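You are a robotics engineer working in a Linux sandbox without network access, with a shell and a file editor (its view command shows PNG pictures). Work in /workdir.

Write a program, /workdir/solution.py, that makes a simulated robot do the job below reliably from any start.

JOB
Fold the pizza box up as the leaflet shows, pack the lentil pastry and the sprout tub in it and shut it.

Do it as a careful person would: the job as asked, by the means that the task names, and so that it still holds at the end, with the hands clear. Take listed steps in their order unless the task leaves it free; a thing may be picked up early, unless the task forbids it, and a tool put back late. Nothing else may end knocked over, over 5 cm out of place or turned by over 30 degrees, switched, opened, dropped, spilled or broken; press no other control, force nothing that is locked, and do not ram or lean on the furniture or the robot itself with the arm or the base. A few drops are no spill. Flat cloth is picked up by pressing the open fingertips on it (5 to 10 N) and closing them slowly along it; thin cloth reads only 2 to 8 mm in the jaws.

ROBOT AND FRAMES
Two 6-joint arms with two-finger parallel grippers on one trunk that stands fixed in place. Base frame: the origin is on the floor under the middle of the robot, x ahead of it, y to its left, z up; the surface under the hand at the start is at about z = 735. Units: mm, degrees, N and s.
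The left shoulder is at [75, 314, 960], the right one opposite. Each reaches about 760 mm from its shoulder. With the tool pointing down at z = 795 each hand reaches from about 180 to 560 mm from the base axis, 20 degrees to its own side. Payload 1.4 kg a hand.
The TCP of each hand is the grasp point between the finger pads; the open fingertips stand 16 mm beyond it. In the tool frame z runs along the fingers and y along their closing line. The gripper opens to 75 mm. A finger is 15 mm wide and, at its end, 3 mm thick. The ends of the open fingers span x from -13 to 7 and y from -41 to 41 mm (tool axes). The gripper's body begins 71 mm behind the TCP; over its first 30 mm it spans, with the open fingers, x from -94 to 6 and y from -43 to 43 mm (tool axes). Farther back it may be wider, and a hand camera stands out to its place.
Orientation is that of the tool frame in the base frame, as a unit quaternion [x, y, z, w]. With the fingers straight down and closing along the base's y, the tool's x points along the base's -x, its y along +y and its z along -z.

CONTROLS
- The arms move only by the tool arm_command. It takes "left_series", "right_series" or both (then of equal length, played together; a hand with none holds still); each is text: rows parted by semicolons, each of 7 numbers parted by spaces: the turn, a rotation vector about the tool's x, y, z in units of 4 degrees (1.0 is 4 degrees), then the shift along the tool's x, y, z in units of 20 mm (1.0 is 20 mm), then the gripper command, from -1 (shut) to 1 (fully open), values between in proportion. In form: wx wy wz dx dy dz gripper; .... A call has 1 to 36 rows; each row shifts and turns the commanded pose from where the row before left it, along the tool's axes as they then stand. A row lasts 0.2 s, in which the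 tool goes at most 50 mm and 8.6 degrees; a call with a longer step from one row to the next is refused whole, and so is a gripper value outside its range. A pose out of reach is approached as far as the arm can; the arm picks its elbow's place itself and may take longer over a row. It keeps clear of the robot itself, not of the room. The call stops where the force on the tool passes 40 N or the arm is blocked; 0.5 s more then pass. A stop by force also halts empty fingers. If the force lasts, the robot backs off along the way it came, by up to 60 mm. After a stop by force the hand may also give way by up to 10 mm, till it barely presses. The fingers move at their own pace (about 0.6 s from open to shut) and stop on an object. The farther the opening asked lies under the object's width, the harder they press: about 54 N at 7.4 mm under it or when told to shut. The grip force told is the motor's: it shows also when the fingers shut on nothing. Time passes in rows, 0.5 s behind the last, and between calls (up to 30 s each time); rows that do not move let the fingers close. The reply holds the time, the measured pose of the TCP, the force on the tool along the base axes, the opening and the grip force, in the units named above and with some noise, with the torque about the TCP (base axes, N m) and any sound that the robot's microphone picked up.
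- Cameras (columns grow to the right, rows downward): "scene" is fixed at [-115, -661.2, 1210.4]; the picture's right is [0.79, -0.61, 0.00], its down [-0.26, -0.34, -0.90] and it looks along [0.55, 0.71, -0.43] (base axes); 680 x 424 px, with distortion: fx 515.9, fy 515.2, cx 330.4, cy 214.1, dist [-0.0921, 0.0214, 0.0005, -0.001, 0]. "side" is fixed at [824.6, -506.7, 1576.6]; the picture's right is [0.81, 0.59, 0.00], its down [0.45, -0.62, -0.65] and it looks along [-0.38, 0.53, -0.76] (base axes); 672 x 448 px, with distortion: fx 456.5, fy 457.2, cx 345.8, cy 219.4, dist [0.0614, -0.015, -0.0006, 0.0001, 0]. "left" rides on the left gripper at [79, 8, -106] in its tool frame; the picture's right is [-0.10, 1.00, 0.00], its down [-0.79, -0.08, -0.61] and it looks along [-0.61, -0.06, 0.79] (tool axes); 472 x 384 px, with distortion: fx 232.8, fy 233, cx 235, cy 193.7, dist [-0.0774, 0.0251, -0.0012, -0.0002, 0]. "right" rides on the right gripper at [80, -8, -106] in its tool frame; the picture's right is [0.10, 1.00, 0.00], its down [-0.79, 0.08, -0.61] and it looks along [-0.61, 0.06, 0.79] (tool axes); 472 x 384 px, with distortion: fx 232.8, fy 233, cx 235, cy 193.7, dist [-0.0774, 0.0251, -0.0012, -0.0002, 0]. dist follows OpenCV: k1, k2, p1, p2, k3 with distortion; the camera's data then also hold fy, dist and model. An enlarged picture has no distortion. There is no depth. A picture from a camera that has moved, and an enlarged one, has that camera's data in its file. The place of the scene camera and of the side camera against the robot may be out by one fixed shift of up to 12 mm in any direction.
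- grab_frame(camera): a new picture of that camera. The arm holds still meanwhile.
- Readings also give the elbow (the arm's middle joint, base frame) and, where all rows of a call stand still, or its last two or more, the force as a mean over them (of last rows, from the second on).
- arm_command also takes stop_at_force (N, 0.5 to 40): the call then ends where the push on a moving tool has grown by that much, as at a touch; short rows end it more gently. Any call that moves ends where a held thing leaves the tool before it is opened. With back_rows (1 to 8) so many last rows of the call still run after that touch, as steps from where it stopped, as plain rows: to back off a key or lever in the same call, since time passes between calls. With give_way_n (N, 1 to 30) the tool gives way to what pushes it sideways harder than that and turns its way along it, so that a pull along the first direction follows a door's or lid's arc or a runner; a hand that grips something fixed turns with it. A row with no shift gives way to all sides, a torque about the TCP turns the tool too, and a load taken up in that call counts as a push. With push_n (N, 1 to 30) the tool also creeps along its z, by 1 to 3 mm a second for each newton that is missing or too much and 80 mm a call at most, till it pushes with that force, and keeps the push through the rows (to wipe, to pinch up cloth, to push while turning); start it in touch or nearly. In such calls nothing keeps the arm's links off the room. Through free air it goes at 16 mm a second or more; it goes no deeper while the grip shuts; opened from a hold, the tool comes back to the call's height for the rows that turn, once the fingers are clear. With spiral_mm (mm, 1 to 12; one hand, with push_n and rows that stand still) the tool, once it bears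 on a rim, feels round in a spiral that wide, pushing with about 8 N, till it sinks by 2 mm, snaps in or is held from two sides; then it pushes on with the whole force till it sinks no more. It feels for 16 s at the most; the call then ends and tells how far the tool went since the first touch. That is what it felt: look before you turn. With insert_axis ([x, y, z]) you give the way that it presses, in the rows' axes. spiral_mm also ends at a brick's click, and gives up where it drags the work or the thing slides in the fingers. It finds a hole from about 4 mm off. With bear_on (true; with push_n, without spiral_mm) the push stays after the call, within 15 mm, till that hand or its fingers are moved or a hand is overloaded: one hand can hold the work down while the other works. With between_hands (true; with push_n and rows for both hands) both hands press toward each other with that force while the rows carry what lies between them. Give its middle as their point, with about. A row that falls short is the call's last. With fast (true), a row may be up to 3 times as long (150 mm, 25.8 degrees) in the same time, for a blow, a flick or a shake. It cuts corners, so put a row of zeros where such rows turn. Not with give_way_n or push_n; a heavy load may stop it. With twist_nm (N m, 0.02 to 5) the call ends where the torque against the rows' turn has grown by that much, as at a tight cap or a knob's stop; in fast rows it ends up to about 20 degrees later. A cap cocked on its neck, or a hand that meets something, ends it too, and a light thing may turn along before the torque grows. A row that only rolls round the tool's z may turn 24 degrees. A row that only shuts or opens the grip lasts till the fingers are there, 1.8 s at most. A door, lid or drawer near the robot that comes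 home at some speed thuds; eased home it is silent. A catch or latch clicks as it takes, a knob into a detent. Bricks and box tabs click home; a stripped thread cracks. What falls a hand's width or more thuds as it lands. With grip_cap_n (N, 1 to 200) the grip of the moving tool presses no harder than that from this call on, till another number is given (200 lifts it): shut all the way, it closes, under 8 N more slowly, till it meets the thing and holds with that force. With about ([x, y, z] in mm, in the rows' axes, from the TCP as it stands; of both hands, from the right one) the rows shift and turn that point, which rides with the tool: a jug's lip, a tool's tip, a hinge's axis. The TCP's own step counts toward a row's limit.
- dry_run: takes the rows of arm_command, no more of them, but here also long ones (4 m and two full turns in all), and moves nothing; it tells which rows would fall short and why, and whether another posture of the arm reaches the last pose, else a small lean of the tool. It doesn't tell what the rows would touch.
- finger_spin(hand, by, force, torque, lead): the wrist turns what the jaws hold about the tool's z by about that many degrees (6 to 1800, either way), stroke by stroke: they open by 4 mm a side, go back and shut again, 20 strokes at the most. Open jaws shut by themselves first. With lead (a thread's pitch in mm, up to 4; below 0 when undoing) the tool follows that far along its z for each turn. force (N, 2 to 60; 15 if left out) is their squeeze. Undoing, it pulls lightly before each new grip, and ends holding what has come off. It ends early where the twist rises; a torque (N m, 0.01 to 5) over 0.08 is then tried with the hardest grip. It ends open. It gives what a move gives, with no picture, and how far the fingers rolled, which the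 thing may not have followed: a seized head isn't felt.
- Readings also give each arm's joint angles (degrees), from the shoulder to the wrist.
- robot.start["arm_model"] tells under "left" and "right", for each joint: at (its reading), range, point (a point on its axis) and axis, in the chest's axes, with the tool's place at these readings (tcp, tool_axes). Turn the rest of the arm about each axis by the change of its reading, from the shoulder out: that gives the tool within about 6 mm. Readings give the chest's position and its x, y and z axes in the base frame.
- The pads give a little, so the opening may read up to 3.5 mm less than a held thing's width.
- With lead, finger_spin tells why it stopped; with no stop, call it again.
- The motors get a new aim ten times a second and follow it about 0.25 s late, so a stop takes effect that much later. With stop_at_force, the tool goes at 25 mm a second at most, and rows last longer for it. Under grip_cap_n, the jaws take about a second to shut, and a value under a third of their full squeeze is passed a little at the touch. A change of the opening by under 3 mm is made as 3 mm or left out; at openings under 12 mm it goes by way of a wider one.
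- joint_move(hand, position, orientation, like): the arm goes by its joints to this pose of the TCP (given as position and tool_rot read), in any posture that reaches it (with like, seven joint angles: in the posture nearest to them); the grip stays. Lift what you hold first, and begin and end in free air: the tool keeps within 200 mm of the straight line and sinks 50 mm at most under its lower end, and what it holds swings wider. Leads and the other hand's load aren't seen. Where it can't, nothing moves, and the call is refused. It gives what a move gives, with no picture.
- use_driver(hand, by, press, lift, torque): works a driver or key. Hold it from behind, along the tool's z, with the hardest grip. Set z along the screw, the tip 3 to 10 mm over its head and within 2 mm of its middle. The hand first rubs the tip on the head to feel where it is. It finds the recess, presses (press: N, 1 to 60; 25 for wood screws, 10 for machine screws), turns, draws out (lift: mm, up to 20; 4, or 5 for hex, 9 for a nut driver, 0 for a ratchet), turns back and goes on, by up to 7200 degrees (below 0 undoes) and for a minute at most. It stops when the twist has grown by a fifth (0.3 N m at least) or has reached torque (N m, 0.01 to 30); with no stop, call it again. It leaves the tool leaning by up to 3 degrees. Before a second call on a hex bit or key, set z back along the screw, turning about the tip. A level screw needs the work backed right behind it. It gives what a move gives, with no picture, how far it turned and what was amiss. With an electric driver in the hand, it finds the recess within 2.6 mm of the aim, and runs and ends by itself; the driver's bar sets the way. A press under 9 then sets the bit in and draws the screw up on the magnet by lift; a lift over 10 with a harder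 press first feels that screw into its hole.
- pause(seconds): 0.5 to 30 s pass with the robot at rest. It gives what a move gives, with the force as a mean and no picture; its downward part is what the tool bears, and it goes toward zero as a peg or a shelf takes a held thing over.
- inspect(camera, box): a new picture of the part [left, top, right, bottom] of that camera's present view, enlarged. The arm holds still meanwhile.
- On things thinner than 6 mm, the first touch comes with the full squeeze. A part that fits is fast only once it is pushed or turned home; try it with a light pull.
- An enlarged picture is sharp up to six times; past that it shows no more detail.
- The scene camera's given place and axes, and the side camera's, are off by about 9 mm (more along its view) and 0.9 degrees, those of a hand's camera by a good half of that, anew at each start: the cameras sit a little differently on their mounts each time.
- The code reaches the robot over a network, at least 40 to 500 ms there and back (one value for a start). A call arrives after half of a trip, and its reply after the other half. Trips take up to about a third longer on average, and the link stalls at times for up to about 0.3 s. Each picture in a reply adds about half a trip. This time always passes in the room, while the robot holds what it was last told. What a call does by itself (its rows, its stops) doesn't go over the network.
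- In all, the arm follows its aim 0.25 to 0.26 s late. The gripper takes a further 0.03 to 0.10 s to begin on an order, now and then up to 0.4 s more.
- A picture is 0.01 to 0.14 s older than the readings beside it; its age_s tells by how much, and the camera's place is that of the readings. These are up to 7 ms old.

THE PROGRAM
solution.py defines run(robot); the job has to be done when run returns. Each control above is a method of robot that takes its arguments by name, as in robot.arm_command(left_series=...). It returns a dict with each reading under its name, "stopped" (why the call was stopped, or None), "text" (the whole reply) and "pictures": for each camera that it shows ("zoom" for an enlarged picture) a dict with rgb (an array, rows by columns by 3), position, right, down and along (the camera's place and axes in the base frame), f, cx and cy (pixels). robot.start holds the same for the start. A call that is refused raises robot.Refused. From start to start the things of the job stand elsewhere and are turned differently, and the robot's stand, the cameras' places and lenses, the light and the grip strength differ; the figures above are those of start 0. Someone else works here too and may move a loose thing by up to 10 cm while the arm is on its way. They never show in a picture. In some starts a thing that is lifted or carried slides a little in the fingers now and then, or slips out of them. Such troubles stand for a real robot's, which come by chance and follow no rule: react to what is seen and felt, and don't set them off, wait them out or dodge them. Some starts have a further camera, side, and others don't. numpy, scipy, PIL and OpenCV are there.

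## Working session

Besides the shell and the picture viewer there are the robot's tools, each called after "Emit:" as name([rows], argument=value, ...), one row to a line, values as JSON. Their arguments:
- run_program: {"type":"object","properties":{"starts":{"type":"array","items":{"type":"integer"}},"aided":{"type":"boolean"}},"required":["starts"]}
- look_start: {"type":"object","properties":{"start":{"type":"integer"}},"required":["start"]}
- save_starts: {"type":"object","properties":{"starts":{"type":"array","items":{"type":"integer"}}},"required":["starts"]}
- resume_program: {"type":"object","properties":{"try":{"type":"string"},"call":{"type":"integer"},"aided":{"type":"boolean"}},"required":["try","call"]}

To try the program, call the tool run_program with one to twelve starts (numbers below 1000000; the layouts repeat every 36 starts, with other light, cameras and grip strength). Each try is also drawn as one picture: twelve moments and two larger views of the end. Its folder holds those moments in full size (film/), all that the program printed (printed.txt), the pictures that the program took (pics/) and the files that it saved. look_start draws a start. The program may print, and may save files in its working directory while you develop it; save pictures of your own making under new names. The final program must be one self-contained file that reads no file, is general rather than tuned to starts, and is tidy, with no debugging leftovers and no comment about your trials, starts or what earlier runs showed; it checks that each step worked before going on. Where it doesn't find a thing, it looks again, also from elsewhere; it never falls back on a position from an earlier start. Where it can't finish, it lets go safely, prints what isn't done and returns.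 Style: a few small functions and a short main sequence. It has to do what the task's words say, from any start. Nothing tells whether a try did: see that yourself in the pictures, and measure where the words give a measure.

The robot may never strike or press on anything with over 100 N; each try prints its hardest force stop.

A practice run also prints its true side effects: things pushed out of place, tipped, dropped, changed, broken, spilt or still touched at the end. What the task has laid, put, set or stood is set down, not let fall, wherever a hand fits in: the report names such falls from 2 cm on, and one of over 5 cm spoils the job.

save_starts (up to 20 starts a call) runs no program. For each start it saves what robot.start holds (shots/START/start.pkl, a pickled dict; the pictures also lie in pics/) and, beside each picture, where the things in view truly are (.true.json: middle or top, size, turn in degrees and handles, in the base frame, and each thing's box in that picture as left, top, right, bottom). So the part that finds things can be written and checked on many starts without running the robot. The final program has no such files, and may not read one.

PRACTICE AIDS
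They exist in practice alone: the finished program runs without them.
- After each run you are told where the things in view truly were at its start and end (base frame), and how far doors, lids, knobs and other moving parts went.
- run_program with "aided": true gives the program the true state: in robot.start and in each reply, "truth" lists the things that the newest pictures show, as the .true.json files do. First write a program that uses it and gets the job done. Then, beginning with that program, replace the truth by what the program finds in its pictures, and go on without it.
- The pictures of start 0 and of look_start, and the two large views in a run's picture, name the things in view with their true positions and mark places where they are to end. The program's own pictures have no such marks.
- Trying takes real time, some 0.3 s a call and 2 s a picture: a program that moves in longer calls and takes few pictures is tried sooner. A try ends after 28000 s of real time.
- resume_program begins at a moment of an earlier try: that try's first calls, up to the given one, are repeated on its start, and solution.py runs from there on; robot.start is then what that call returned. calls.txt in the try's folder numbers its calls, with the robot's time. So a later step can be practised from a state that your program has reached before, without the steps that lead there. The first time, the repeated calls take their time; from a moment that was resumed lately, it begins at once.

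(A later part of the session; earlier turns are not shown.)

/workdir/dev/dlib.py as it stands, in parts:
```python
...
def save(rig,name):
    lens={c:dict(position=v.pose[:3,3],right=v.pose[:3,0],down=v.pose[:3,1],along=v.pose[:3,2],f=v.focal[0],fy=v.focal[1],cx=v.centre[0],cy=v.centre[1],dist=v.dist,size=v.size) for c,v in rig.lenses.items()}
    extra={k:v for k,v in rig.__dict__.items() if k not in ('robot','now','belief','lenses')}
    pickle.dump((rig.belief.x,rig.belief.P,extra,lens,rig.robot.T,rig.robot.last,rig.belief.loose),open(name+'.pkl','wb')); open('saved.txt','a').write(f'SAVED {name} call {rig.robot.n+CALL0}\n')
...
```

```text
truly, parts that move: pizza box right side turns from 90 (shut) to 0 (open) degrees: 0 at the start, 0 to 143 on the way, 89.3 at the end; pizza box inner wall turns from 90 (shut) to 0 (open) degrees: 0 at the start, -0.1 to 108.7 on the way, 92.6 at the end; pizza box right front ear turns from 90 (shut) to 0 (open) degrees: -0 at the start, -14.4 to 137.1 on the way, 89.6 at the end; pizza box front wall turns from 90 (shut) to 0 (open) degrees: -0 at the start, -1.3 to 90.8 on the way, 89.4 at the end; pizza box wall top turns from 90 (shut) to 0 (open) degrees: -0 at the start, -0.2 to 98.3 on the way, 86.6 at the end; pizza box right back ear turns from 90 (shut) to 0 (open) degrees: 0 at the start, -14.6 to 161.5 on the way, 89.5 at the end; pizza box back wall turns from 90 (shut) to 0 (open) degrees: -0 at the start, -3.1 to 90.5 on the way, 87.4 at the end; pizza box left side turns from 90 (shut) to 0 (open) degrees: 0 at the start, 0 to 150.2 on the way, 89.3 at the end
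raise_wall: the right hand met too much resistance
raise_wall: the near wall slipped off the finger
move_food: the lentil pastry slipped out of the fingers
The box is folded, packed and shut.

start 4006: the program ran to its end; ended at 1207 s after 711 calls; force stops 0; side effects: none; picture: runs/107_start4006/film.png
truly, at the start (base frame, mm): pizza box middle [408.0, -42.0, 736.0], turned -171.0 degrees; lentil pastry middle [320.0, 252.0, 749.0], turned -65.0 degrees; pizza box inside top [409.0, -44.0, 738.0], turned -171.0 degrees; sprout tub middle [474.0, 246.0, 752.0], turned -120.0 degrees; pizza box right side middle [299.0, -60.0, 736.0], turned to 0.0 degrees (shut 90.0, open 0.0); pizza box right back ear middle [318.0, -174.0, 736.0], turned to 0.0 degrees (shut 90.0, open 0.0); pizza box right front ear middle [280.0, 56.0, 736.0], turned to -0.0 degrees (shut 90.0, open 0.0); pizza box back wall middle [427.0, -156.0, 736.0], turned to -0.0 degrees (shut 90.0, open 0.0); pizza box front wall middle [389.0, 72.0, 736.0], turned to -0.0 degrees (shut 90.0, open 0.0); pizza box wall top middle [385.0, 99.0, 736.0], turned to -0.0 degrees (shut 90.0, open 0.0); pizza box left side middle [517.0, -24.0, 736.0], turned to 0.0 degrees (shut 90.0, open 0.0); pizza box inner wall middle [380.0, 126.0, 736.0], turned to 0.0 degrees (shut 90.0, open 0.0); pizza box right lid wing middle [347.0, -285.0, 736.0], turned to 0.0 degrees (shut 90.0, open 0.0); pizza box left back ear middle [536.0, -137.0, 736.0], turned to 0.0 degrees (shut 90.0, open 0.0); pizza box lid middle [446.0, -265.0, 736.0], turned to 0.0 degrees (shut 90.0, open 0.0); pizza box left front ear middle [498.0, 92.0, 736.0], turned to -0.0 degrees (shut 90.0, open 0.0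)
truly, at the end (base frame, mm): pizza box middle [380.0, -57.0, 736.0], turned 180.0 degrees; lentil pastry middle [342.0, -60.0, 752.0], turned -90.0 degrees; pizza box inside top [380.0, -59.0, 738.0], turned 180.0 degrees; sprout tub middle [417.0, -44.0, 755.0], turned -158.0 degrees; pizza box wall top middle [381.0, 31.0, 785.0], turned to 85.5 degrees (shut 90.0, open 0.0); pizza box front wall middle [381.0, 35.0, 761.0], turned to 89.4 degrees (shut 90.0, open 0.0); pizza box back wall middle [380.0, -150.0, 761.0], turned to 87.5 degrees (shut 90.0, open 0.0); pizza box inner wall middle [381.0, 28.0, 761.0], turned to 93.7 degrees (shut 90.0, open 0.0); pizza box right front ear middle [324.0, 32.0, 761.0], turned to 89.6 degrees (shut 90.0, open 0.0); pizza box lid flap middle [381.0, 23.0, 762.0], turned to 86.2 degrees (shut 90.0, open 0.0); pizza box right back ear middle [320.0, -145.0, 761.0], turned to 89.6 degrees (shut 90.0, open 0.0); pizza box left front ear middle [439.0, 31.0, 761.0], turned to 89.6 degrees (shut 90.0, open 0.0); pizza box left back ear middle [439.0, -146.0, 761.0], turned to 89.7 degrees (shut 90.0, open 0.0); pizza box lid middle [380.0, -64.0, 783.0], turned to 93.5 degrees (shut 90.0, open 0.0); pizza box right lid wing middle [299.0, -61.0, 764.0], turned to 90.9 degrees (shut 90.0, open 0.0); pizza box right side middle [294.0, -57.0, 761.0], turned to 89.3 degrees (shut 90.0, open 0.0)
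truly, parts that move: pizza box right side turns from 90 (shut) to 0 (open) degrees: 0 at the start, 0 to 139.8 on the way, 89.3 at the end; pizza box right back ear turns from 90 (shut) to 0 (open) degrees: 0 at the start, -11 to 160.6 on the way, 89.6 at the end; pizza box right front ear turns from 90 (shut) to 0 (open) degrees: -0 at the start, -11 to 137.7 on the way, 89.6 at the end; pizza box back wall turns from 90 (shut) to 0 (open) degrees: -0 at the start, -2.4 to 90.5 on the way, 87.5 at the end; pizza box front wall turns from 90 (shut) to 0 (open) degrees: -0 at the start, -2.7 to 90.9 on the way, 89.4 at the end; pizza box wall top turns from 90 (shut) to 0 (open) degrees: -0 at the start, -0 to 98.7 on the way, 85.5 at the end; pizza box left side turns from 90 (shut) to 0 (open) degrees: 0 at the start, 0 to 147.7 on the way, 89.3 at the end; pizza box inner wall turns from 90 (shut) to 0 (open) degrees: 0 at the start, -0.3 to 112.5 on the way, 93.7 at the end
The box is folded, packed and shut.

start 4043: the program ran to its end; ended at 1283 s after 809 calls; force stops 0; side effects: none; picture: runs/107_start4043/film.png
truly, at the start (base frame, mm): pizza box middle [462.0, -92.0, 736.0], turned 175.0 degrees; lentil pastry middle [353.0, 211.0, 749.0], turned -105.0 degrees; pizza box inside top [461.0, -94.0, 738.0], turned 175.0 degrees; sprout tub middle [520.0, 181.0, 752.0], turned -64.0 degrees; pizza box right side middle [351.0, -83.0, 736.0], turned to 0.0 degrees (shut 90.0, open 0.0); pizza box right back ear middle [342.0, -198.0, 736.0], turned to 0.0 degrees (shut 90.0, open 0.0); pizza box back wall middle [451.0, -208.0, 736.0], turned to -0.0 degrees (shut 90.0, open 0.0); pizza box right front ear middle [362.0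, 34.0, 736.0], turned to -0.0 degrees (shut 90.0, open 0.0); pizza box right lid wing middle [341.0, -312.0, 736.0], turned to 0.0 degrees (shut 90.0, open 0.0); pizza box lid middle [442.0, -318.0, 736.0], turned to 0.0 degrees (shut 90.0, open 0.0); pizza box front wall middle [472.0, 23.0, 736.0], turned to -0.0 degrees (shut 90.0, open 0.0); pizza box wall top middle [474.0, 50.0, 736.0], turned to -0.0 degrees (shut 90.0, open 0.0); pizza box left side middle [572.0, -102.0, 736.0], turned to 0.0 degrees (shut 90.0, open 0.0); pizza box left back ear middle [562.0, -217.0, 736.0], turned to 0.0 degrees (shut 90.0, open 0.0); pizza box inner wall middle [477.0, 77.0, 736.0], turned to 0.0 degrees (shut 90.0, open 0.0); pizza box left lid wing middle [542.0, -330.0, 736.0], turned to 0.0 degrees (shut 90.0, open 0.0)
truly, at the end (base frame, mm): pizza box middle [382.0, -57.0, 736.0], turned -180.0 degrees; lentil pastry middle [345.0, -59.0, 752.0], turned 90.0 degrees; pizza box inside top [382.0, -59.0, 738.0], turned -180.0 degrees; sprout tub middle [418.0, -44.0, 755.0], turned -90.0 degrees; pizza box wall top middle [382.0, 31.0, 785.0], turned to 86.2 degrees (shut 90.0, open 0.0); pizza box front wall middle [382.0, 35.0, 761.0], turned to 89.4 degrees (shut 90.0, open 0.0); pizza box back wall middle [382.0, -150.0, 761.0], turned to 87.5 degrees (shut 90.0, open 0.0); pizza box inner wall middle [382.0, 27.0, 761.0], turned to 93.0 degrees (shut 90.0, open 0.0); pizza box right back ear middle [323.0, -146.0, 761.0], turned to 89.6 degrees (shut 90.0, open 0.0); pizza box right front ear middle [325.0, 31.0, 761.0], turned to 89.6 degrees (shut 90.0, open 0.0); pizza box lid flap middle [382.0, 23.0, 761.0], turned to 86.0 degrees (shut 90.0, open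 0.0); pizza box left front ear middle [440.0, 31.0, 761.0], turned to 89.6 degrees (shut 90.0, open 0.0); pizza box left back ear middle [442.0, -146.0, 761.0], turned to 89.6 degrees (shut 90.0, open 0.0); pizza box lid middle [382.0, -64.0, 783.0], turned to 93.7 degrees (shut 90.0, open 0.0); pizza box right lid wing middle [301.0, -62.0, 764.0], turned to 90.4 degrees (shut 90.0, open 0.0); pizza box right side middle [296.0, -57.0, 761.0], turned to 89.4 degrees (shut 90.0, open 0.0)
truly, parts that move: pizza box right side turns from 90 (shut) to 0 (open) degrees: 0 at the start, 0 to 143.4 on the way, 89.4 at the end; pizza box right back ear turns from 90 (shut) to 0 (open) degrees: 0 at the start, -15.6 to 160.6 on the way, 89.6 at the end; pizza box back wall turns from 90 (shut) to 0 (open) degrees: -0 at the start, -2.9 to 90.5 on the way, 87.5 at the end; pizza box right front ear turns from 90 (shut) to 0 (open) degrees: -0 at the start, -15.2 to 137.5 on the way, 89.6 at the end; pizza box right lid wing turns from 90 (shut) to 0 (open) degrees: 0 at the start, 0 to 156.5 on the way, 90.4 at the end; pizza box lid turns from 90 (shut) to 0 (open) degrees: 0 at the start, -1.2 to 93.7 on the way, 93.7 at the end; pizza box front wall turns from 90 (shut) to 0 (open) degrees: -0 at the start, -1.4 to 91.4 on the way, 89.4 at the end; pizza box wall top turns from 90 (shut) to 0 (open) degrees: -0 at the start, -0 to 98.3 on the way, 86.2 at the end
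move_food: the sprout tub is not where it was
raise_wall: the far wall slipped off the finger
The box is folded, packed and shut.

start 4080: the program ran to its end; ended at 1274 s after 778 calls; force stops 2, the hardest at 42 N; side effects: none; picture: runs/107_start4080/film.png
truly, at the start (base frame, mm): pizza box middle [501.0, -88.0, 736.0], turned -168.0 degrees; lentil pastry middle [429.0, 225.0, 749.0], turned -66.0 degrees; pizza box inside top [501.0, -90.0, 738.0], turned -168.0 degrees; sprout tub middle [601.0, 161.0, 752.0], turned -95.0 degrees; pizza box right lid wing middle [449.0, -333.0, 736.0], turned to 0.0 degrees (shut 90.0, open 0.0); pizza box right back ear middle [416.0, -223.0, 736.0], turned to 0.0 degrees (shut 90.0, open 0.0); pizza box lid flap middle [568.0, -413.0, 736.0], turned to 0.0 degrees (shut 90.0, open 0.0); pizza box lid middle [547.0, -310.0, 736.0], turned to 0.0 degrees (shut 90.0, open 0.0); pizza box back wall middle [524.0, -201.0, 736.0], turned to -0.0 degrees (shut 90.0, open 0.0); pizza box right side middle [393.0, -110.0, 736.0], turned to 0.0 degrees (shut 90.0, open 0.0)
truly, at the end (base frame, mm): pizza box middle [383.0, -46.0, 736.0], turned -179.0 degrees; lentil pastry middle [347.0, -51.0, 752.0], turned -90.0 degrees; pizza box inside top [383.0, -48.0, 738.0], turned -179.0 degrees; sprout tub middle [420.0, -32.0, 755.0], turned -122.0 degrees; pizza box wall top middle [382.0, 43.0, 785.0], turned to 87.3 degrees (shut 90.0, open 0.0); pizza box front wall middle [382.0, 46.0, 761.0], turned to 89.4 degrees (shut 90.0, open 0.0); pizza box inner wall middle [382.0, 39.0, 761.0], turned to 91.8 degrees (shut 90.0, open 0.0); pizza box lid flap middle [382.0, 34.0, 763.0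], turned to 86.6 degrees (shut 90.0, open 0.0); pizza box right front ear middle [325.0, 42.0, 761.0], turned to 89.6 degrees (shut 90.0, open 0.0); pizza box back wall middle [384.0, -139.0, 761.0], turned to 87.5 degrees (shut 90.0, open 0.0); pizza box right back ear middle [324.0, -135.0, 761.0], turned to 89.6 degrees (shut 90.0, open 0.0); pizza box left front ear middle [440.0, 43.0, 761.0], turned to 89.6 degrees (shut 90.0, open 0.0); pizza box left back ear middle [444.0, -134.0, 761.0], turned to 89.6 degrees (shut 90.0, open 0.0); pizza box lid middle [383.0, -53.0, 784.0], turned to 93.1 degrees (shut 90.0, open 0.0); pizza box right lid wing middle [301.0, -51.0, 765.0], turned to 90.9 degrees (shut 90.0, open 0.0); pizza box right side middle [296.0, -47.0, 761.0], turned to 89.3 degrees (shut 90.0, open 0.0)
truly, parts that move: pizza box right lid wing turns from 90 (shut) to 0 (open) degrees: 0 at the start, 0 to 159.8 on the way, 90.9 at the end; pizza box right back ear turns from 90 (shut) to 0 (open) degrees: 0 at the start, -17 to 160.2 on the way, 89.6 at the end; pizza box lid flap turns from 90 (shut) to 0 (open) degrees: 0 at the start, -15.9 to 116.9 on the way, 86.6 at the end; pizza box lid turns from 90 (shut) to 0 (open) degrees: 0 at the start, -1.9 to 93.1 on the way, 93.1 at the end; pizza box back wall turns from 90 (shut) to 0 (open) degrees: -0 at the start, -2 to 90.5 on the way, 87.5 at the end; pizza box right side turns from 90 (shut) to 0 (open) degrees: 0 at the start, 0 to 143.8 on the way, 89.3 at the end; pizza box left lid wing turns from 90 (shut) to 0 (open) degrees: 0 at the start, 0 to 158 on the way, 90.7 at the end; pizza box left back ear turns from 90 (shut) to 0 (open) degrees: 0 at the start, -27.9 to 159.6 on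 the way, 89.6 at the end
raise_wall: the right hand met too much resistance
drag: the left or the right hand met too much resistance
The box is folded, packed and shut.

start 4117: the program ran to its end; ended at 1281 s after 808 calls; force stops 0; side effects: none; picture: runs/107_start4117/film.png
truly, at the start (base frame, mm): pizza box middle [473.0, -244.0, 736.0], turned 174.0 degrees; lentil pastry middle [352.0, 35.0, 749.0], turned -63.0 degrees; pizza box inside top [473.0, -246.0, 738.0], turned 174.0 degrees; sprout tub middle [543.0, 70.0, 752.0], turned -60.0 degrees; pizza box right side middle [363.0, -233.0, 736.0], turned to 0.0 degrees (shut 90.0, open 0.0); pizza box right back ear middle [351.0, -347.0, 736.0], turned to 0.0 degrees (shut 90.0, open 0.0); pizza box right front ear middle [375.0, -116.0, 736.0], turned to -0.0 degrees (shut 90.0, open 0.0); pizza box back wall middle [461.0, -359.0, 736.0], turned to -0.0 degrees (shut 90.0, open 0.0); pizza box right lid wing middle [349.0, -462.0, 736.0], turned to 0.0 degrees (shut 90.0, open 0.0); pizza box front wall middle [485.0, -129.0, 736.0], turned to -0.0 degrees (shut 90.0, open 0.0); pizza box lid middle [450.0, -469.0, 736.0], turned to 0.0 degrees (shut 90.0, open 0.0); pizza box wall top middle [488.0, -102.0, 736.0], turned to -0.0 degrees (shut 90.0, open 0.0); pizza box inner wall middle [491.0, -75.0, 736.0], turned to 0.0 degrees (shut 90.0, open 0.0); pizza box left side middle [583.0, -256.0, 736.0], turned to 0.0 degrees (shut 90.0, open 0.0); pizza box left back ear middle [571.0, -370.0, 736.0], turned to 0.0 degrees (shut 90.0, open 0.0); pizza box left front ear middle [595.0, -139.0, 736.0], turned to -0.0 degrees (shut 90.0, open 0.0)
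truly, at the end (base frame, mm): pizza box middle [384.0, -58.0, 736.0], turned 180.0 degrees; lentil pastry middle [347.0, -64.0, 752.0], turned -92.0 degrees; pizza box inside top [384.0, -60.0, 738.0], turned 180.0 degrees; sprout tub middle [420.0, -47.0, 755.0], turned -80.0 degrees; pizza box wall top middle [384.0, 31.0, 785.0], turned to 85.5 degrees (shut 90.0, open 0.0); pizza box front wall middle [384.0, 34.0, 761.0], turned to 89.4 degrees (shut 90.0, open 0.0); pizza box back wall middle [383.0, -150.0, 761.0], turned to 87.6 degrees (shut 90.0, open 0.0); pizza box inner wall middle [384.0, 27.0, 761.0], turned to 93.6 degrees (shut 90.0, open 0.0); pizza box lid flap middle [384.0, 22.0, 764.0], turned to 86.9 degrees (shut 90.0, open 0.0); pizza box right front ear middle [327.0, 31.0, 761.0], turned to 89.6 degrees (shut 90.0, open 0.0); pizza box right back ear middle [323.0, -146.0, 761.0], turned to 89.6 degrees (shut 90.0, open 0.0); pizza box left front ear middle [442.0, 30.0, 761.0], turned to 89.6 degrees (shut 90.0, open 0.0); pizza box left back ear middle [443.0, -147.0, 761.0], turned to 89.6 degrees (shut 90.0, open 0.0); pizza box lid middle [384.0, -65.0, 784.0], turned to 92.8 degrees (shut 90.0, open 0.0); pizza box right lid wing middle [302.0, -61.0, 765.0], turned to 90.3 degrees (shut 90.0, open 0.0); pizza box right side middle [297.0, -57.0, 761.0], turned to 89.2 degrees (shut 90.0, open 0.0)
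truly, parts that move: pizza box right side turns from 90 (shut) to 0 (open) degrees: 0 at the start, 0 to 145.2 on the way, 89.2 at the end; pizza box right back ear turns from 90 (shut) to 0 (open) degrees: 0 at the start, -24.9 to 160.5 on the way, 89.6 at the end; pizza box right front ear turns from 90 (shut) to 0 (open) degrees: -0 at the start, -24.9 to 137.6 on the way, 89.6 at the end; pizza box back wall turns from 90 (shut) to 0 (open) degrees: -0 at the start, -2.1 to 90.5 on the way, 87.6 at the end; pizza box right lid wing turns from 90 (shut) to 0 (open) degrees: 0 at the start, 0 to 159.1 on the way, 90.3 at the end; pizza box front wall turns from 90 (shut) to 0 (open) degrees: -0 at the start, -0.5 to 90.8 on the way, 89.4 at the end; pizza box lid turns from 90 (shut) to 0 (open) degrees: 0 at the start, -1.7 to 92.8 on the way, 92.8 at the end; pizza box wall top turns from 90 (shut) to 0 (open) degrees: -0 at the start, -0.3 to 98.3 on the way, 85.5 at the end
move_food: the lentil pastry is not where it was
The box is folded, packed and shut.

start 4154: the program ran to its end; ended at 1399 s after 795 calls; force stops 0; side effects: none; picture: runs/107_start4154/film.png
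truly, at the start (base frame, mm): pizza box middle [383.0, -71.0, 736.0], turned -167.0 degrees; lentil pastry middle [280.0, 239.0, 749.0], turned -62.0 degrees; pizza box inside top [383.0, -72.0, 738.0], turned -167.0 degrees; sprout tub middle [401.0, 179.0, 752.0], turned -101.0 degrees; pizza box lid flap middle [459.0, -394.0, 736.0], turned to 0.0 degrees (shut 90.0, open 0.0); pizza box right lid wing middle [337.0, -317.0, 736.0], turned to 0.0 degrees (shut 90.0, open 0.0); pizza box inner wall middle [344.0, 95.0, 736.0], turned to 0.0 degrees (shut 90.0, open 0.0); pizza box lid middle [434.0, -291.0, 736.0], turned to 0.0 degrees (shut 90.0, open 0.0); pizza box wall top middle [350.0, 69.0, 736.0], turned to -0.0 degrees (shut 90.0, open 0.0); pizza box front wall middle [356.0, 42.0, 736.0], turned to -0.0 degrees (shut 90.0, open 0.0); pizza box right front ear middle [248.0, 18.0, 736.0], turned to -0.0 degrees (shut 90.0, open 0.0); pizza box left front ear middle [463.0, 69.0, 736.0], turned to -0.0 degrees (shut 90.0, open 0.0); pizza box left lid wing middle [533.0, -271.0, 736.0], turned to 0.0 degrees (shut 90.0, open 0.0); pizza box right back ear middle [301.0, -208.0, 736.0], turned to 0.0 degrees (shut 90.0, open 0.0); pizza box back wall middle [409.0, -183.0, 736.0], turned to -0.0 degrees (shut 90.0, open 0.0); pizza box right side middle [275.0, -96.0, 736.0], turned to 0.0 degrees (shut 90.0, open 0.0)
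truly, at the end (base frame, mm): pizza box middle [387.0, -54.0, 736.0], turned -179.0 degrees; lentil pastry middle [349.0, -61.0, 752.0], turned -90.0 degrees; pizza box inside top [387.0, -56.0, 738.0], turned -179.0 degrees; sprout tub middle [420.0, -39.0, 755.0], turned -125.0 degrees; pizza box wall top middle [386.0, 35.0, 785.0], turned to 87.1 degrees (shut 90.0, open 0.0); pizza box front wall middle [386.0, 38.0, 761.0], turned to 89.4 degrees (shut 90.0, open 0.0); pizza box inner wall middle [386.0, 31.0, 761.0], turned to 92.0 degrees (shut 90.0, open 0.0); pizza box back wall middle [388.0, -146.0, 761.0], turned to 87.7 degrees (shut 90.0, open 0.0); pizza box right front ear middle [328.0, 34.0, 761.0], turned to 89.6 degrees (shut 90.0, open 0.0); pizza box lid flap middle [386.0, 26.0, 762.0], turned to 86.3 degrees (shut 90.0, open 0.0); pizza box right back ear middle [328.0, -143.0, 761.0], turned to 89.8 degrees (shut 90.0, open 0.0); pizza box left front ear middle [443.0, 35.0, 761.0], turned to 89.6 degrees (shut 90.0, open 0.0); pizza box left back ear middle [447.0, -142.0, 761.0], turned to 89.8 degrees (shut 90.0, open 0.0); pizza box lid middle [387.0, -61.0, 783.0], turned to 93.4 degrees (shut 90.0, open 0.0); pizza box right lid wing middle [305.0, -59.0, 764.0], turned to 90.4 degrees (shut 90.0, open 0.0); pizza box right side middle [300.0, -55.0, 761.0], turned to 89.4 degrees (shut 90.0, open 0.0)
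truly, parts that move: pizza box lid flap turns from 90 (shut) to 0 (open) degrees: 0 at the start, -18.2 to 114.7 on the way, 86.3 at the end; pizza box right lid wing turns from 90 (shut) to 0 (open) degrees: 0 at the start, 0 to 157.6 on the way, 90.4 at the end; pizza box inner wall turns from 90 (shut) to 0 (open) degrees: 0 at the start, 0 to 110.9 on the way, 92 at the end; pizza box lid turns from 90 (shut) to 0 (open) degrees: 0 at the start, -1.1 to 93.4 on the way, 93.4 at the end; pizza box wall top turns from 90 (shut) to 0 (open) degrees: -0 at the start, -0.3 to 98.4 on the way, 87.1 at the end; pizza box front wall turns from 90 (shut) to 0 (open) degrees: -0 at the start, -1.6 to 91.4 on the way, 89.4 at the end; pizza box right front ear turns from 90 (shut) to 0 (open) degrees: -0 at the start, -10 to 137.6 on the way, 89.6 at the end; pizza box left front ear turns from 90 (shut) to 0 (open) degrees: -0 at the start, -30.5 to 137.5 on the way, 89.6 at the end
move_food: the lentil pastry is not where it was
The box is folded, packed and shut.

start 4191: the program ran to its end; ended at 1281 s after 746 calls; force stops 1, the hardest at 40 N; side effects: none; picture: runs/107_start4191/film.png
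truly, at the start (base frame, mm): pizza box middle [456.0, -83.0, 736.0], turned 172.0 degrees; lentil pastry middle [394.0, 227.0, 749.0], turned -107.0 degrees; pizza box inside top [456.0, -85.0, 738.0], turned 172.0 degrees; sprout tub middle [535.0, 170.0, 752.0], turned -112.0 degrees; pizza box right back ear middle [330.0, -181.0, 736.0], turned to 0.0 degrees (shut 90.0, open 0.0); pizza box right side middle [347.0, -67.0, 736.0], turned to 0.0 degrees (shut 90.0, open 0.0); pizza box back wall middle [440.0, -198.0, 736.0], turned to -0.0 degrees (shut 90.0, open 0.0); pizza box right front ear middle [364.0, 49.0, 736.0], turned to -0.0 degrees (shut 90.0, open 0.0); pizza box right lid wing middle [324.0, -296.0, 736.0], turned to 0.0 degrees (shut 90.0, open 0.0); pizza box inner wall middle [481.0, 85.0, 736.0], turned to 0.0 degrees (shut 90.0, open 0.0); pizza box wall top middle [477.0, 59.0, 736.0], turned to -0.0 degrees (shut 90.0, open 0.0); pizza box lid middle [424.0, -307.0, 736.0], turned to 0.0 degrees (shut 90.0, open 0.0); pizza box front wall middle [473.0, 31.0, 736.0], turned to -0.0 degrees (shut 90.0, open 0.0); pizza box left back ear middle [549.0, -213.0, 736.0], turned to 0.0 degrees (shut 90.0, open 0.0); pizza box left side middle [566.0, -99.0, 736.0], turned to 0.0 degrees (shut 90.0, open 0.0); pizza box left lid wing middle [523.0, -325.0, 736.0], turned to 0.0 degrees (shut 90.0, open 0.0)
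truly, at the end (base frame, mm): pizza box middle [381.0, -45.0, 736.0], turned -179.0 degrees; lentil pastry middle [347.0, -48.0, 752.0], turned 92.0 degrees; pizza box inside top [381.0, -47.0, 738.0], turned -179.0 degrees; sprout tub middle [419.0, -34.0, 755.0], turned -141.0 degrees; pizza box wall top middle [380.0, 44.0, 785.0], turned to 86.7 degrees (shut 90.0, open 0.0); pizza box front wall middle [380.0, 47.0, 761.0], turned to 89.4 degrees (shut 90.0, open 0.0); pizza box inner wall middle [380.0, 40.0, 761.0], turned to 92.5 degrees (shut 90.0, open 0.0); pizza box right front ear middle [322.0, 42.0, 761.0], turned to 89.6 degrees (shut 90.0, open 0.0); pizza box lid flap middle [380.0, 35.0, 762.0], turned to 86.5 degrees (shut 90.0, open 0.0); pizza box back wall middle [383.0, -138.0, 761.0], turned to 87.7 degrees (shut 90.0, open 0.0); pizza box right back ear middle [323.0, -134.0, 761.0], turned to 89.9 degrees (shut 90.0, open 0.0); pizza box left front ear middle [437.0, 44.0, 761.0], turned to 89.6 degrees (shut 90.0, open 0.0); pizza box left back ear middle [442.0, -132.0, 761.0], turned to 89.9 degrees (shut 90.0, open 0.0); pizza box lid middle [381.0, -52.0, 783.0], turned to 93.2 degrees (shut 90.0, open 0.0); pizza box right lid wing middle [299.0, -50.0, 764.0], turned to 90.5 degrees (shut 90.0, open 0.0); pizza box right side middle [294.0, -46.0, 761.0], turned to 89.3 degrees (shut 90.0, open 0.0)
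truly, parts that move: pizza box right back ear turns from 90 (shut) to 0 (open) degrees: 0 at the start, -18.5 to 160.3 on the way, 89.9 at the end; pizza box right side turns from 90 (shut) to 0 (open) degrees: 0 at the start, 0 to 142.9 on the way, 89.3 at the end; pizza box back wall turns from 90 (shut) to 0 (open) degrees: -0 at the start, -2.2 to 90.5 on the way, 87.7 at the end; pizza box right front ear turns from 90 (shut) to 0 (open) degrees: -0 at the start, -18.5 to 137.2 on the way, 89.6 at the end; pizza box right lid wing turns from 90 (shut) to 0 (open) degrees: 0 at the start, 0 to 158.3 on the way, 90.5 at the end; pizza box inner wall turns from 90 (shut) to 0 (open) degrees: 0 at the start, 0 to 108.9 on the way, 92.5 at the end; pizza box wall top turns from 90 (shut) to 0 (open) degrees: -0 at the start, -0.3 to 98.4 on the way, 86.7 at the end; pizza box lid turns from 90 (shut) to 0 (open) degrees: 0 at the start, -1.2 to 93.2 on the way, 93.2 at the end
raise_wall: the right hand met too much resistance
The box is folded, packed and shut.
```

View /workdir/runs/107_start3969/film.png

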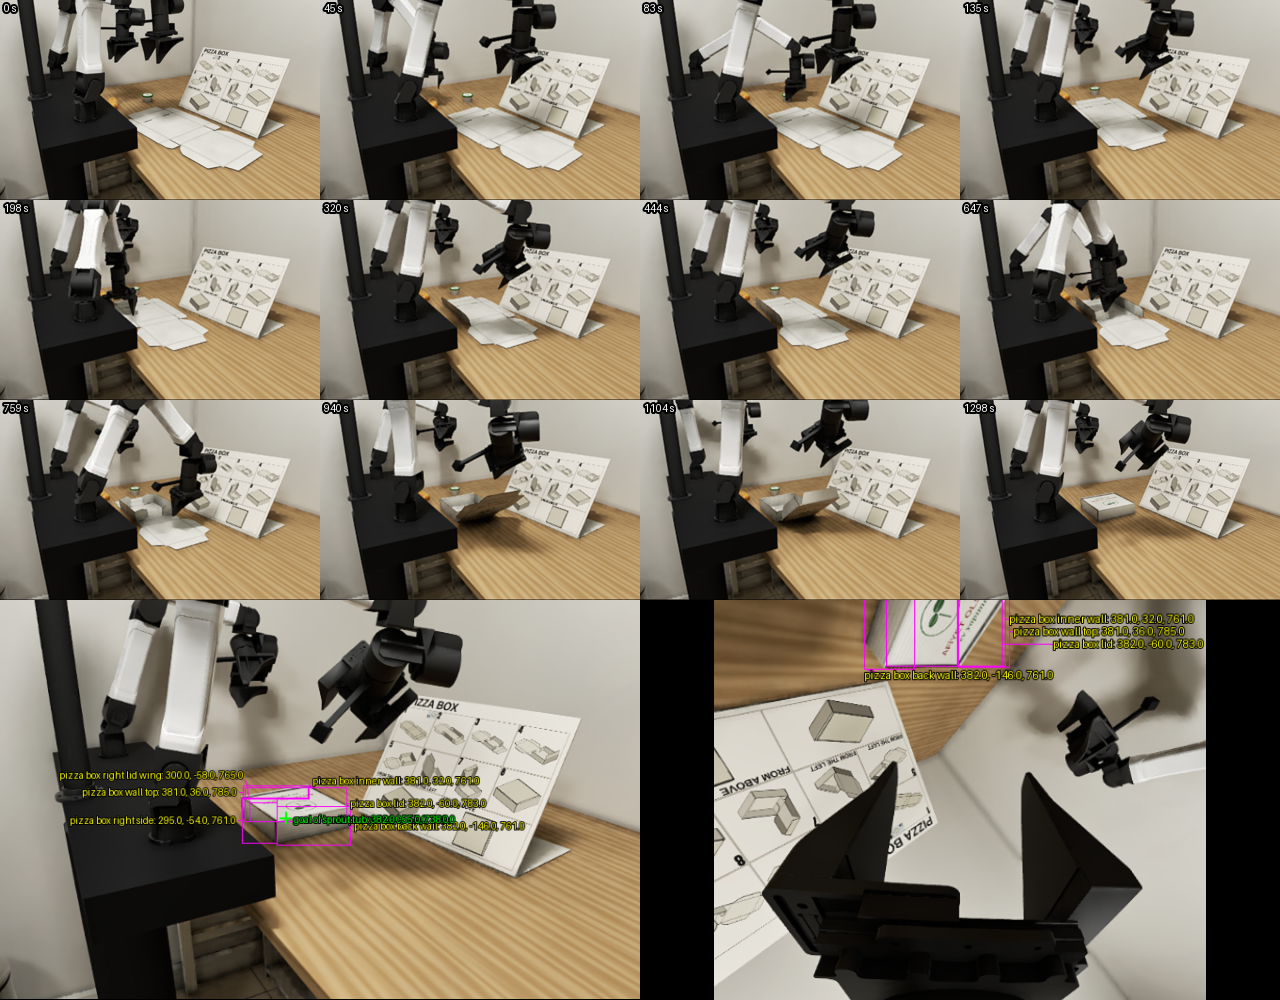

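View /workdir/runs/107_start4080/film.png

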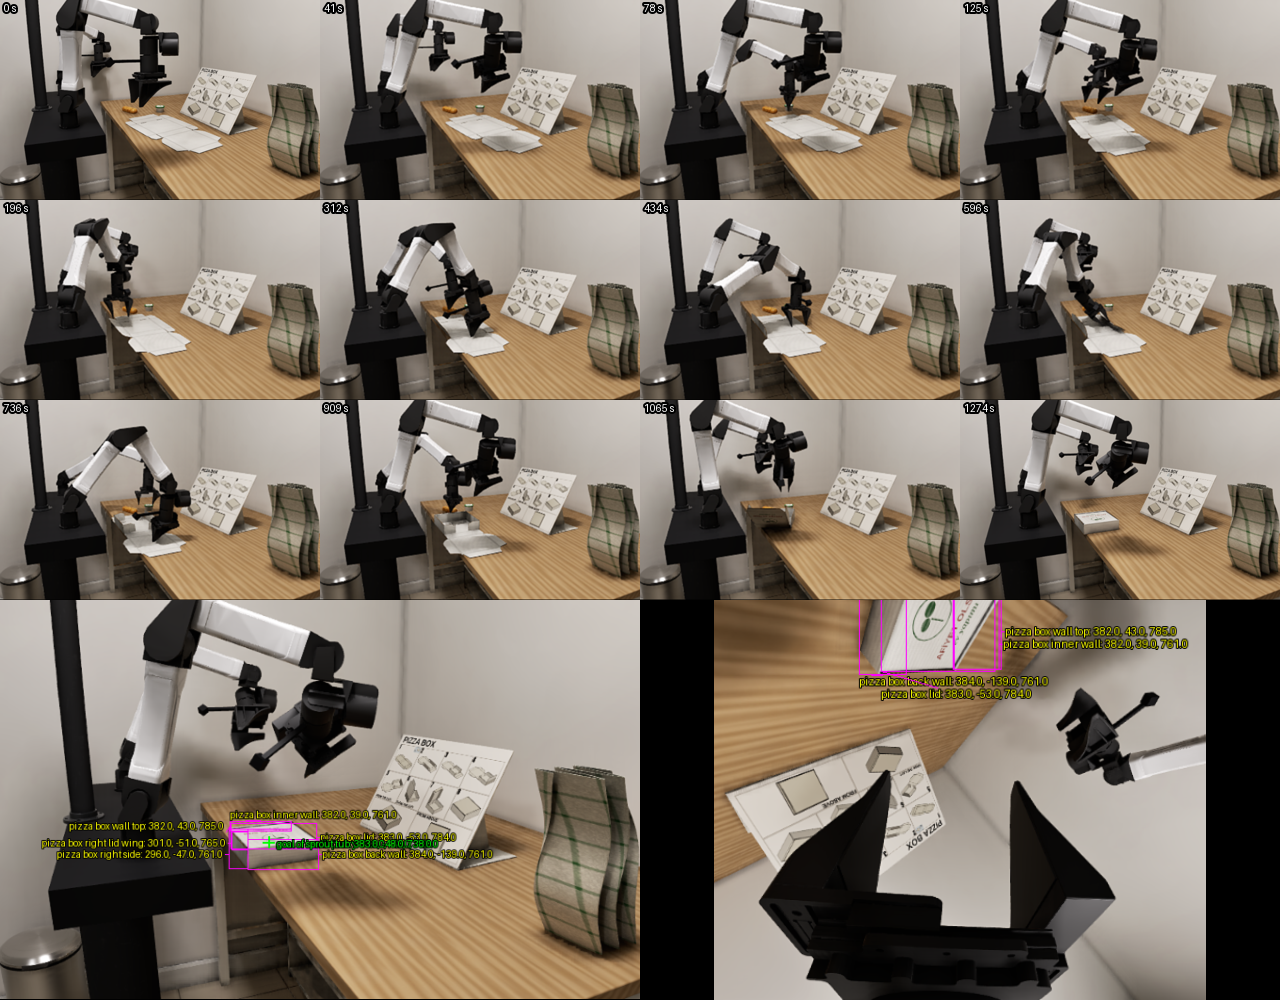

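```bash
cd /workdir; ls runs/107_start3969 runs/107_start3969/film; cat runs/107_start3969/printed.txt | head; grep -n -i "left the tool\|thud\|force on the tool passed\|stopped" runs/107_start3969/calls.txt | cut -c1-260 | head -20; tail -3 runs/107_start3969/calls.txt | cut -c1-200; cmp solution.py dev/old/final_c14b.py && echo "solution = clean snapshot"
```

```text
runs/107_start3969:
calls.txt
film
film.png
pics
printed.txt
solution.py

runs/107_start3969/film:
00_0s.png
01_45s.png
02_83s.png
03_135s.png
04_198s.png
05_320s.png
06_444s.png
07_647s.png
08_759s.png
09_940s.png
10_1104s.png
11_1298s.png
raise_wall: the right hand met too much resistance
raise_wall: the near wall slipped off the finger
move_food: the lentil pastry slipped out of the fingers
The box is folded, packed and shut.
796 1298.1 s inspect
797 1298.2 s inspect
798 1298.4 s inspect
solution = clean snapshot
```

```bash
cd /workdir && ls runs/107_start3969/pics | tail -6; python3 - <<'E'
import glob,re
from PIL import Image, ImageDraw
runs=sorted(glob.glob('runs/107_start*'))
W,H=240,190
sheet=Image.new('RGB',(W*6,H*6))
for k,r in enumerate(runs):
    ps=sorted([p for p in glob.glob(r+'/pics/*') if p.endswith(('.png','.jpg'))],key=lambda p:int(re.match(r'\d+',p.split('/')[-1]).group()))[-3:]
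    for j,p in enumerate(ps):
        im=Image.open(p).convert('RGB'); im.thumbnail((W,H))
        ImageDraw.Draw(im).text((2,2),r[-4:]+' '+p.split('/')[-1],fill=(255,0,0))
        sheet.paste(im,((k%2*3+j)*W,(k//2)*H))
sheet.save('/tmp/ends107.png')
E
```

```text
857_zoom.json
857_zoom.png
858_zoom.json
858_zoom.png
859_zoom.json
859_zoom.png
```

View /tmp/ends107.png

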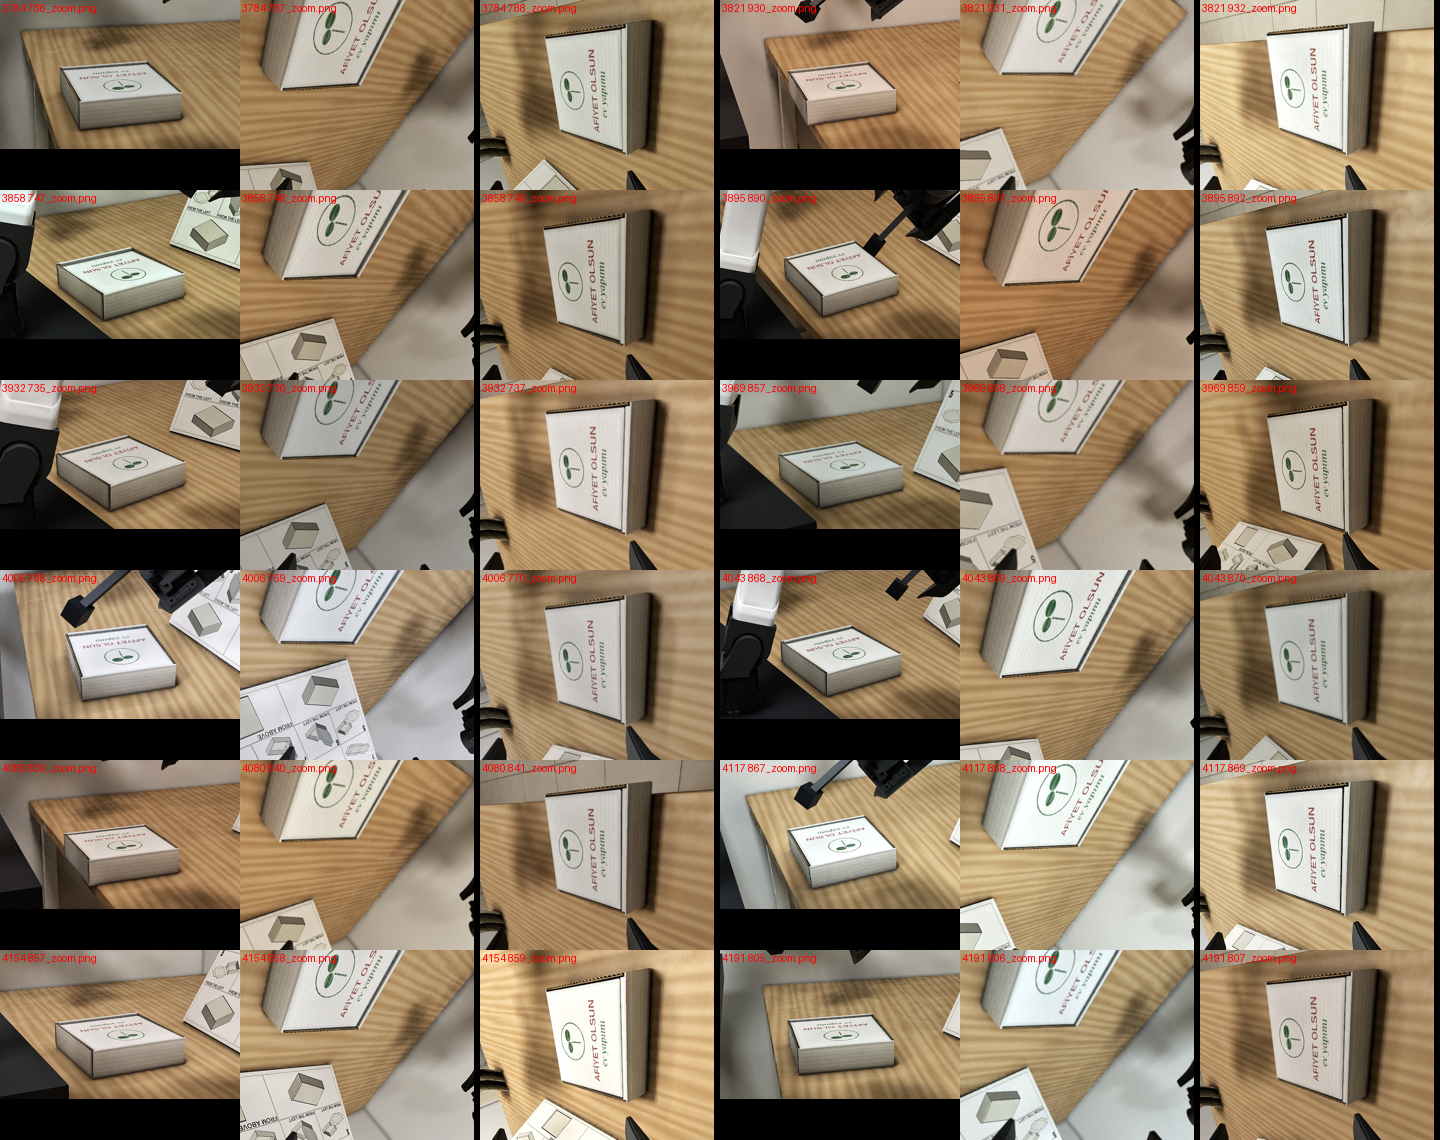

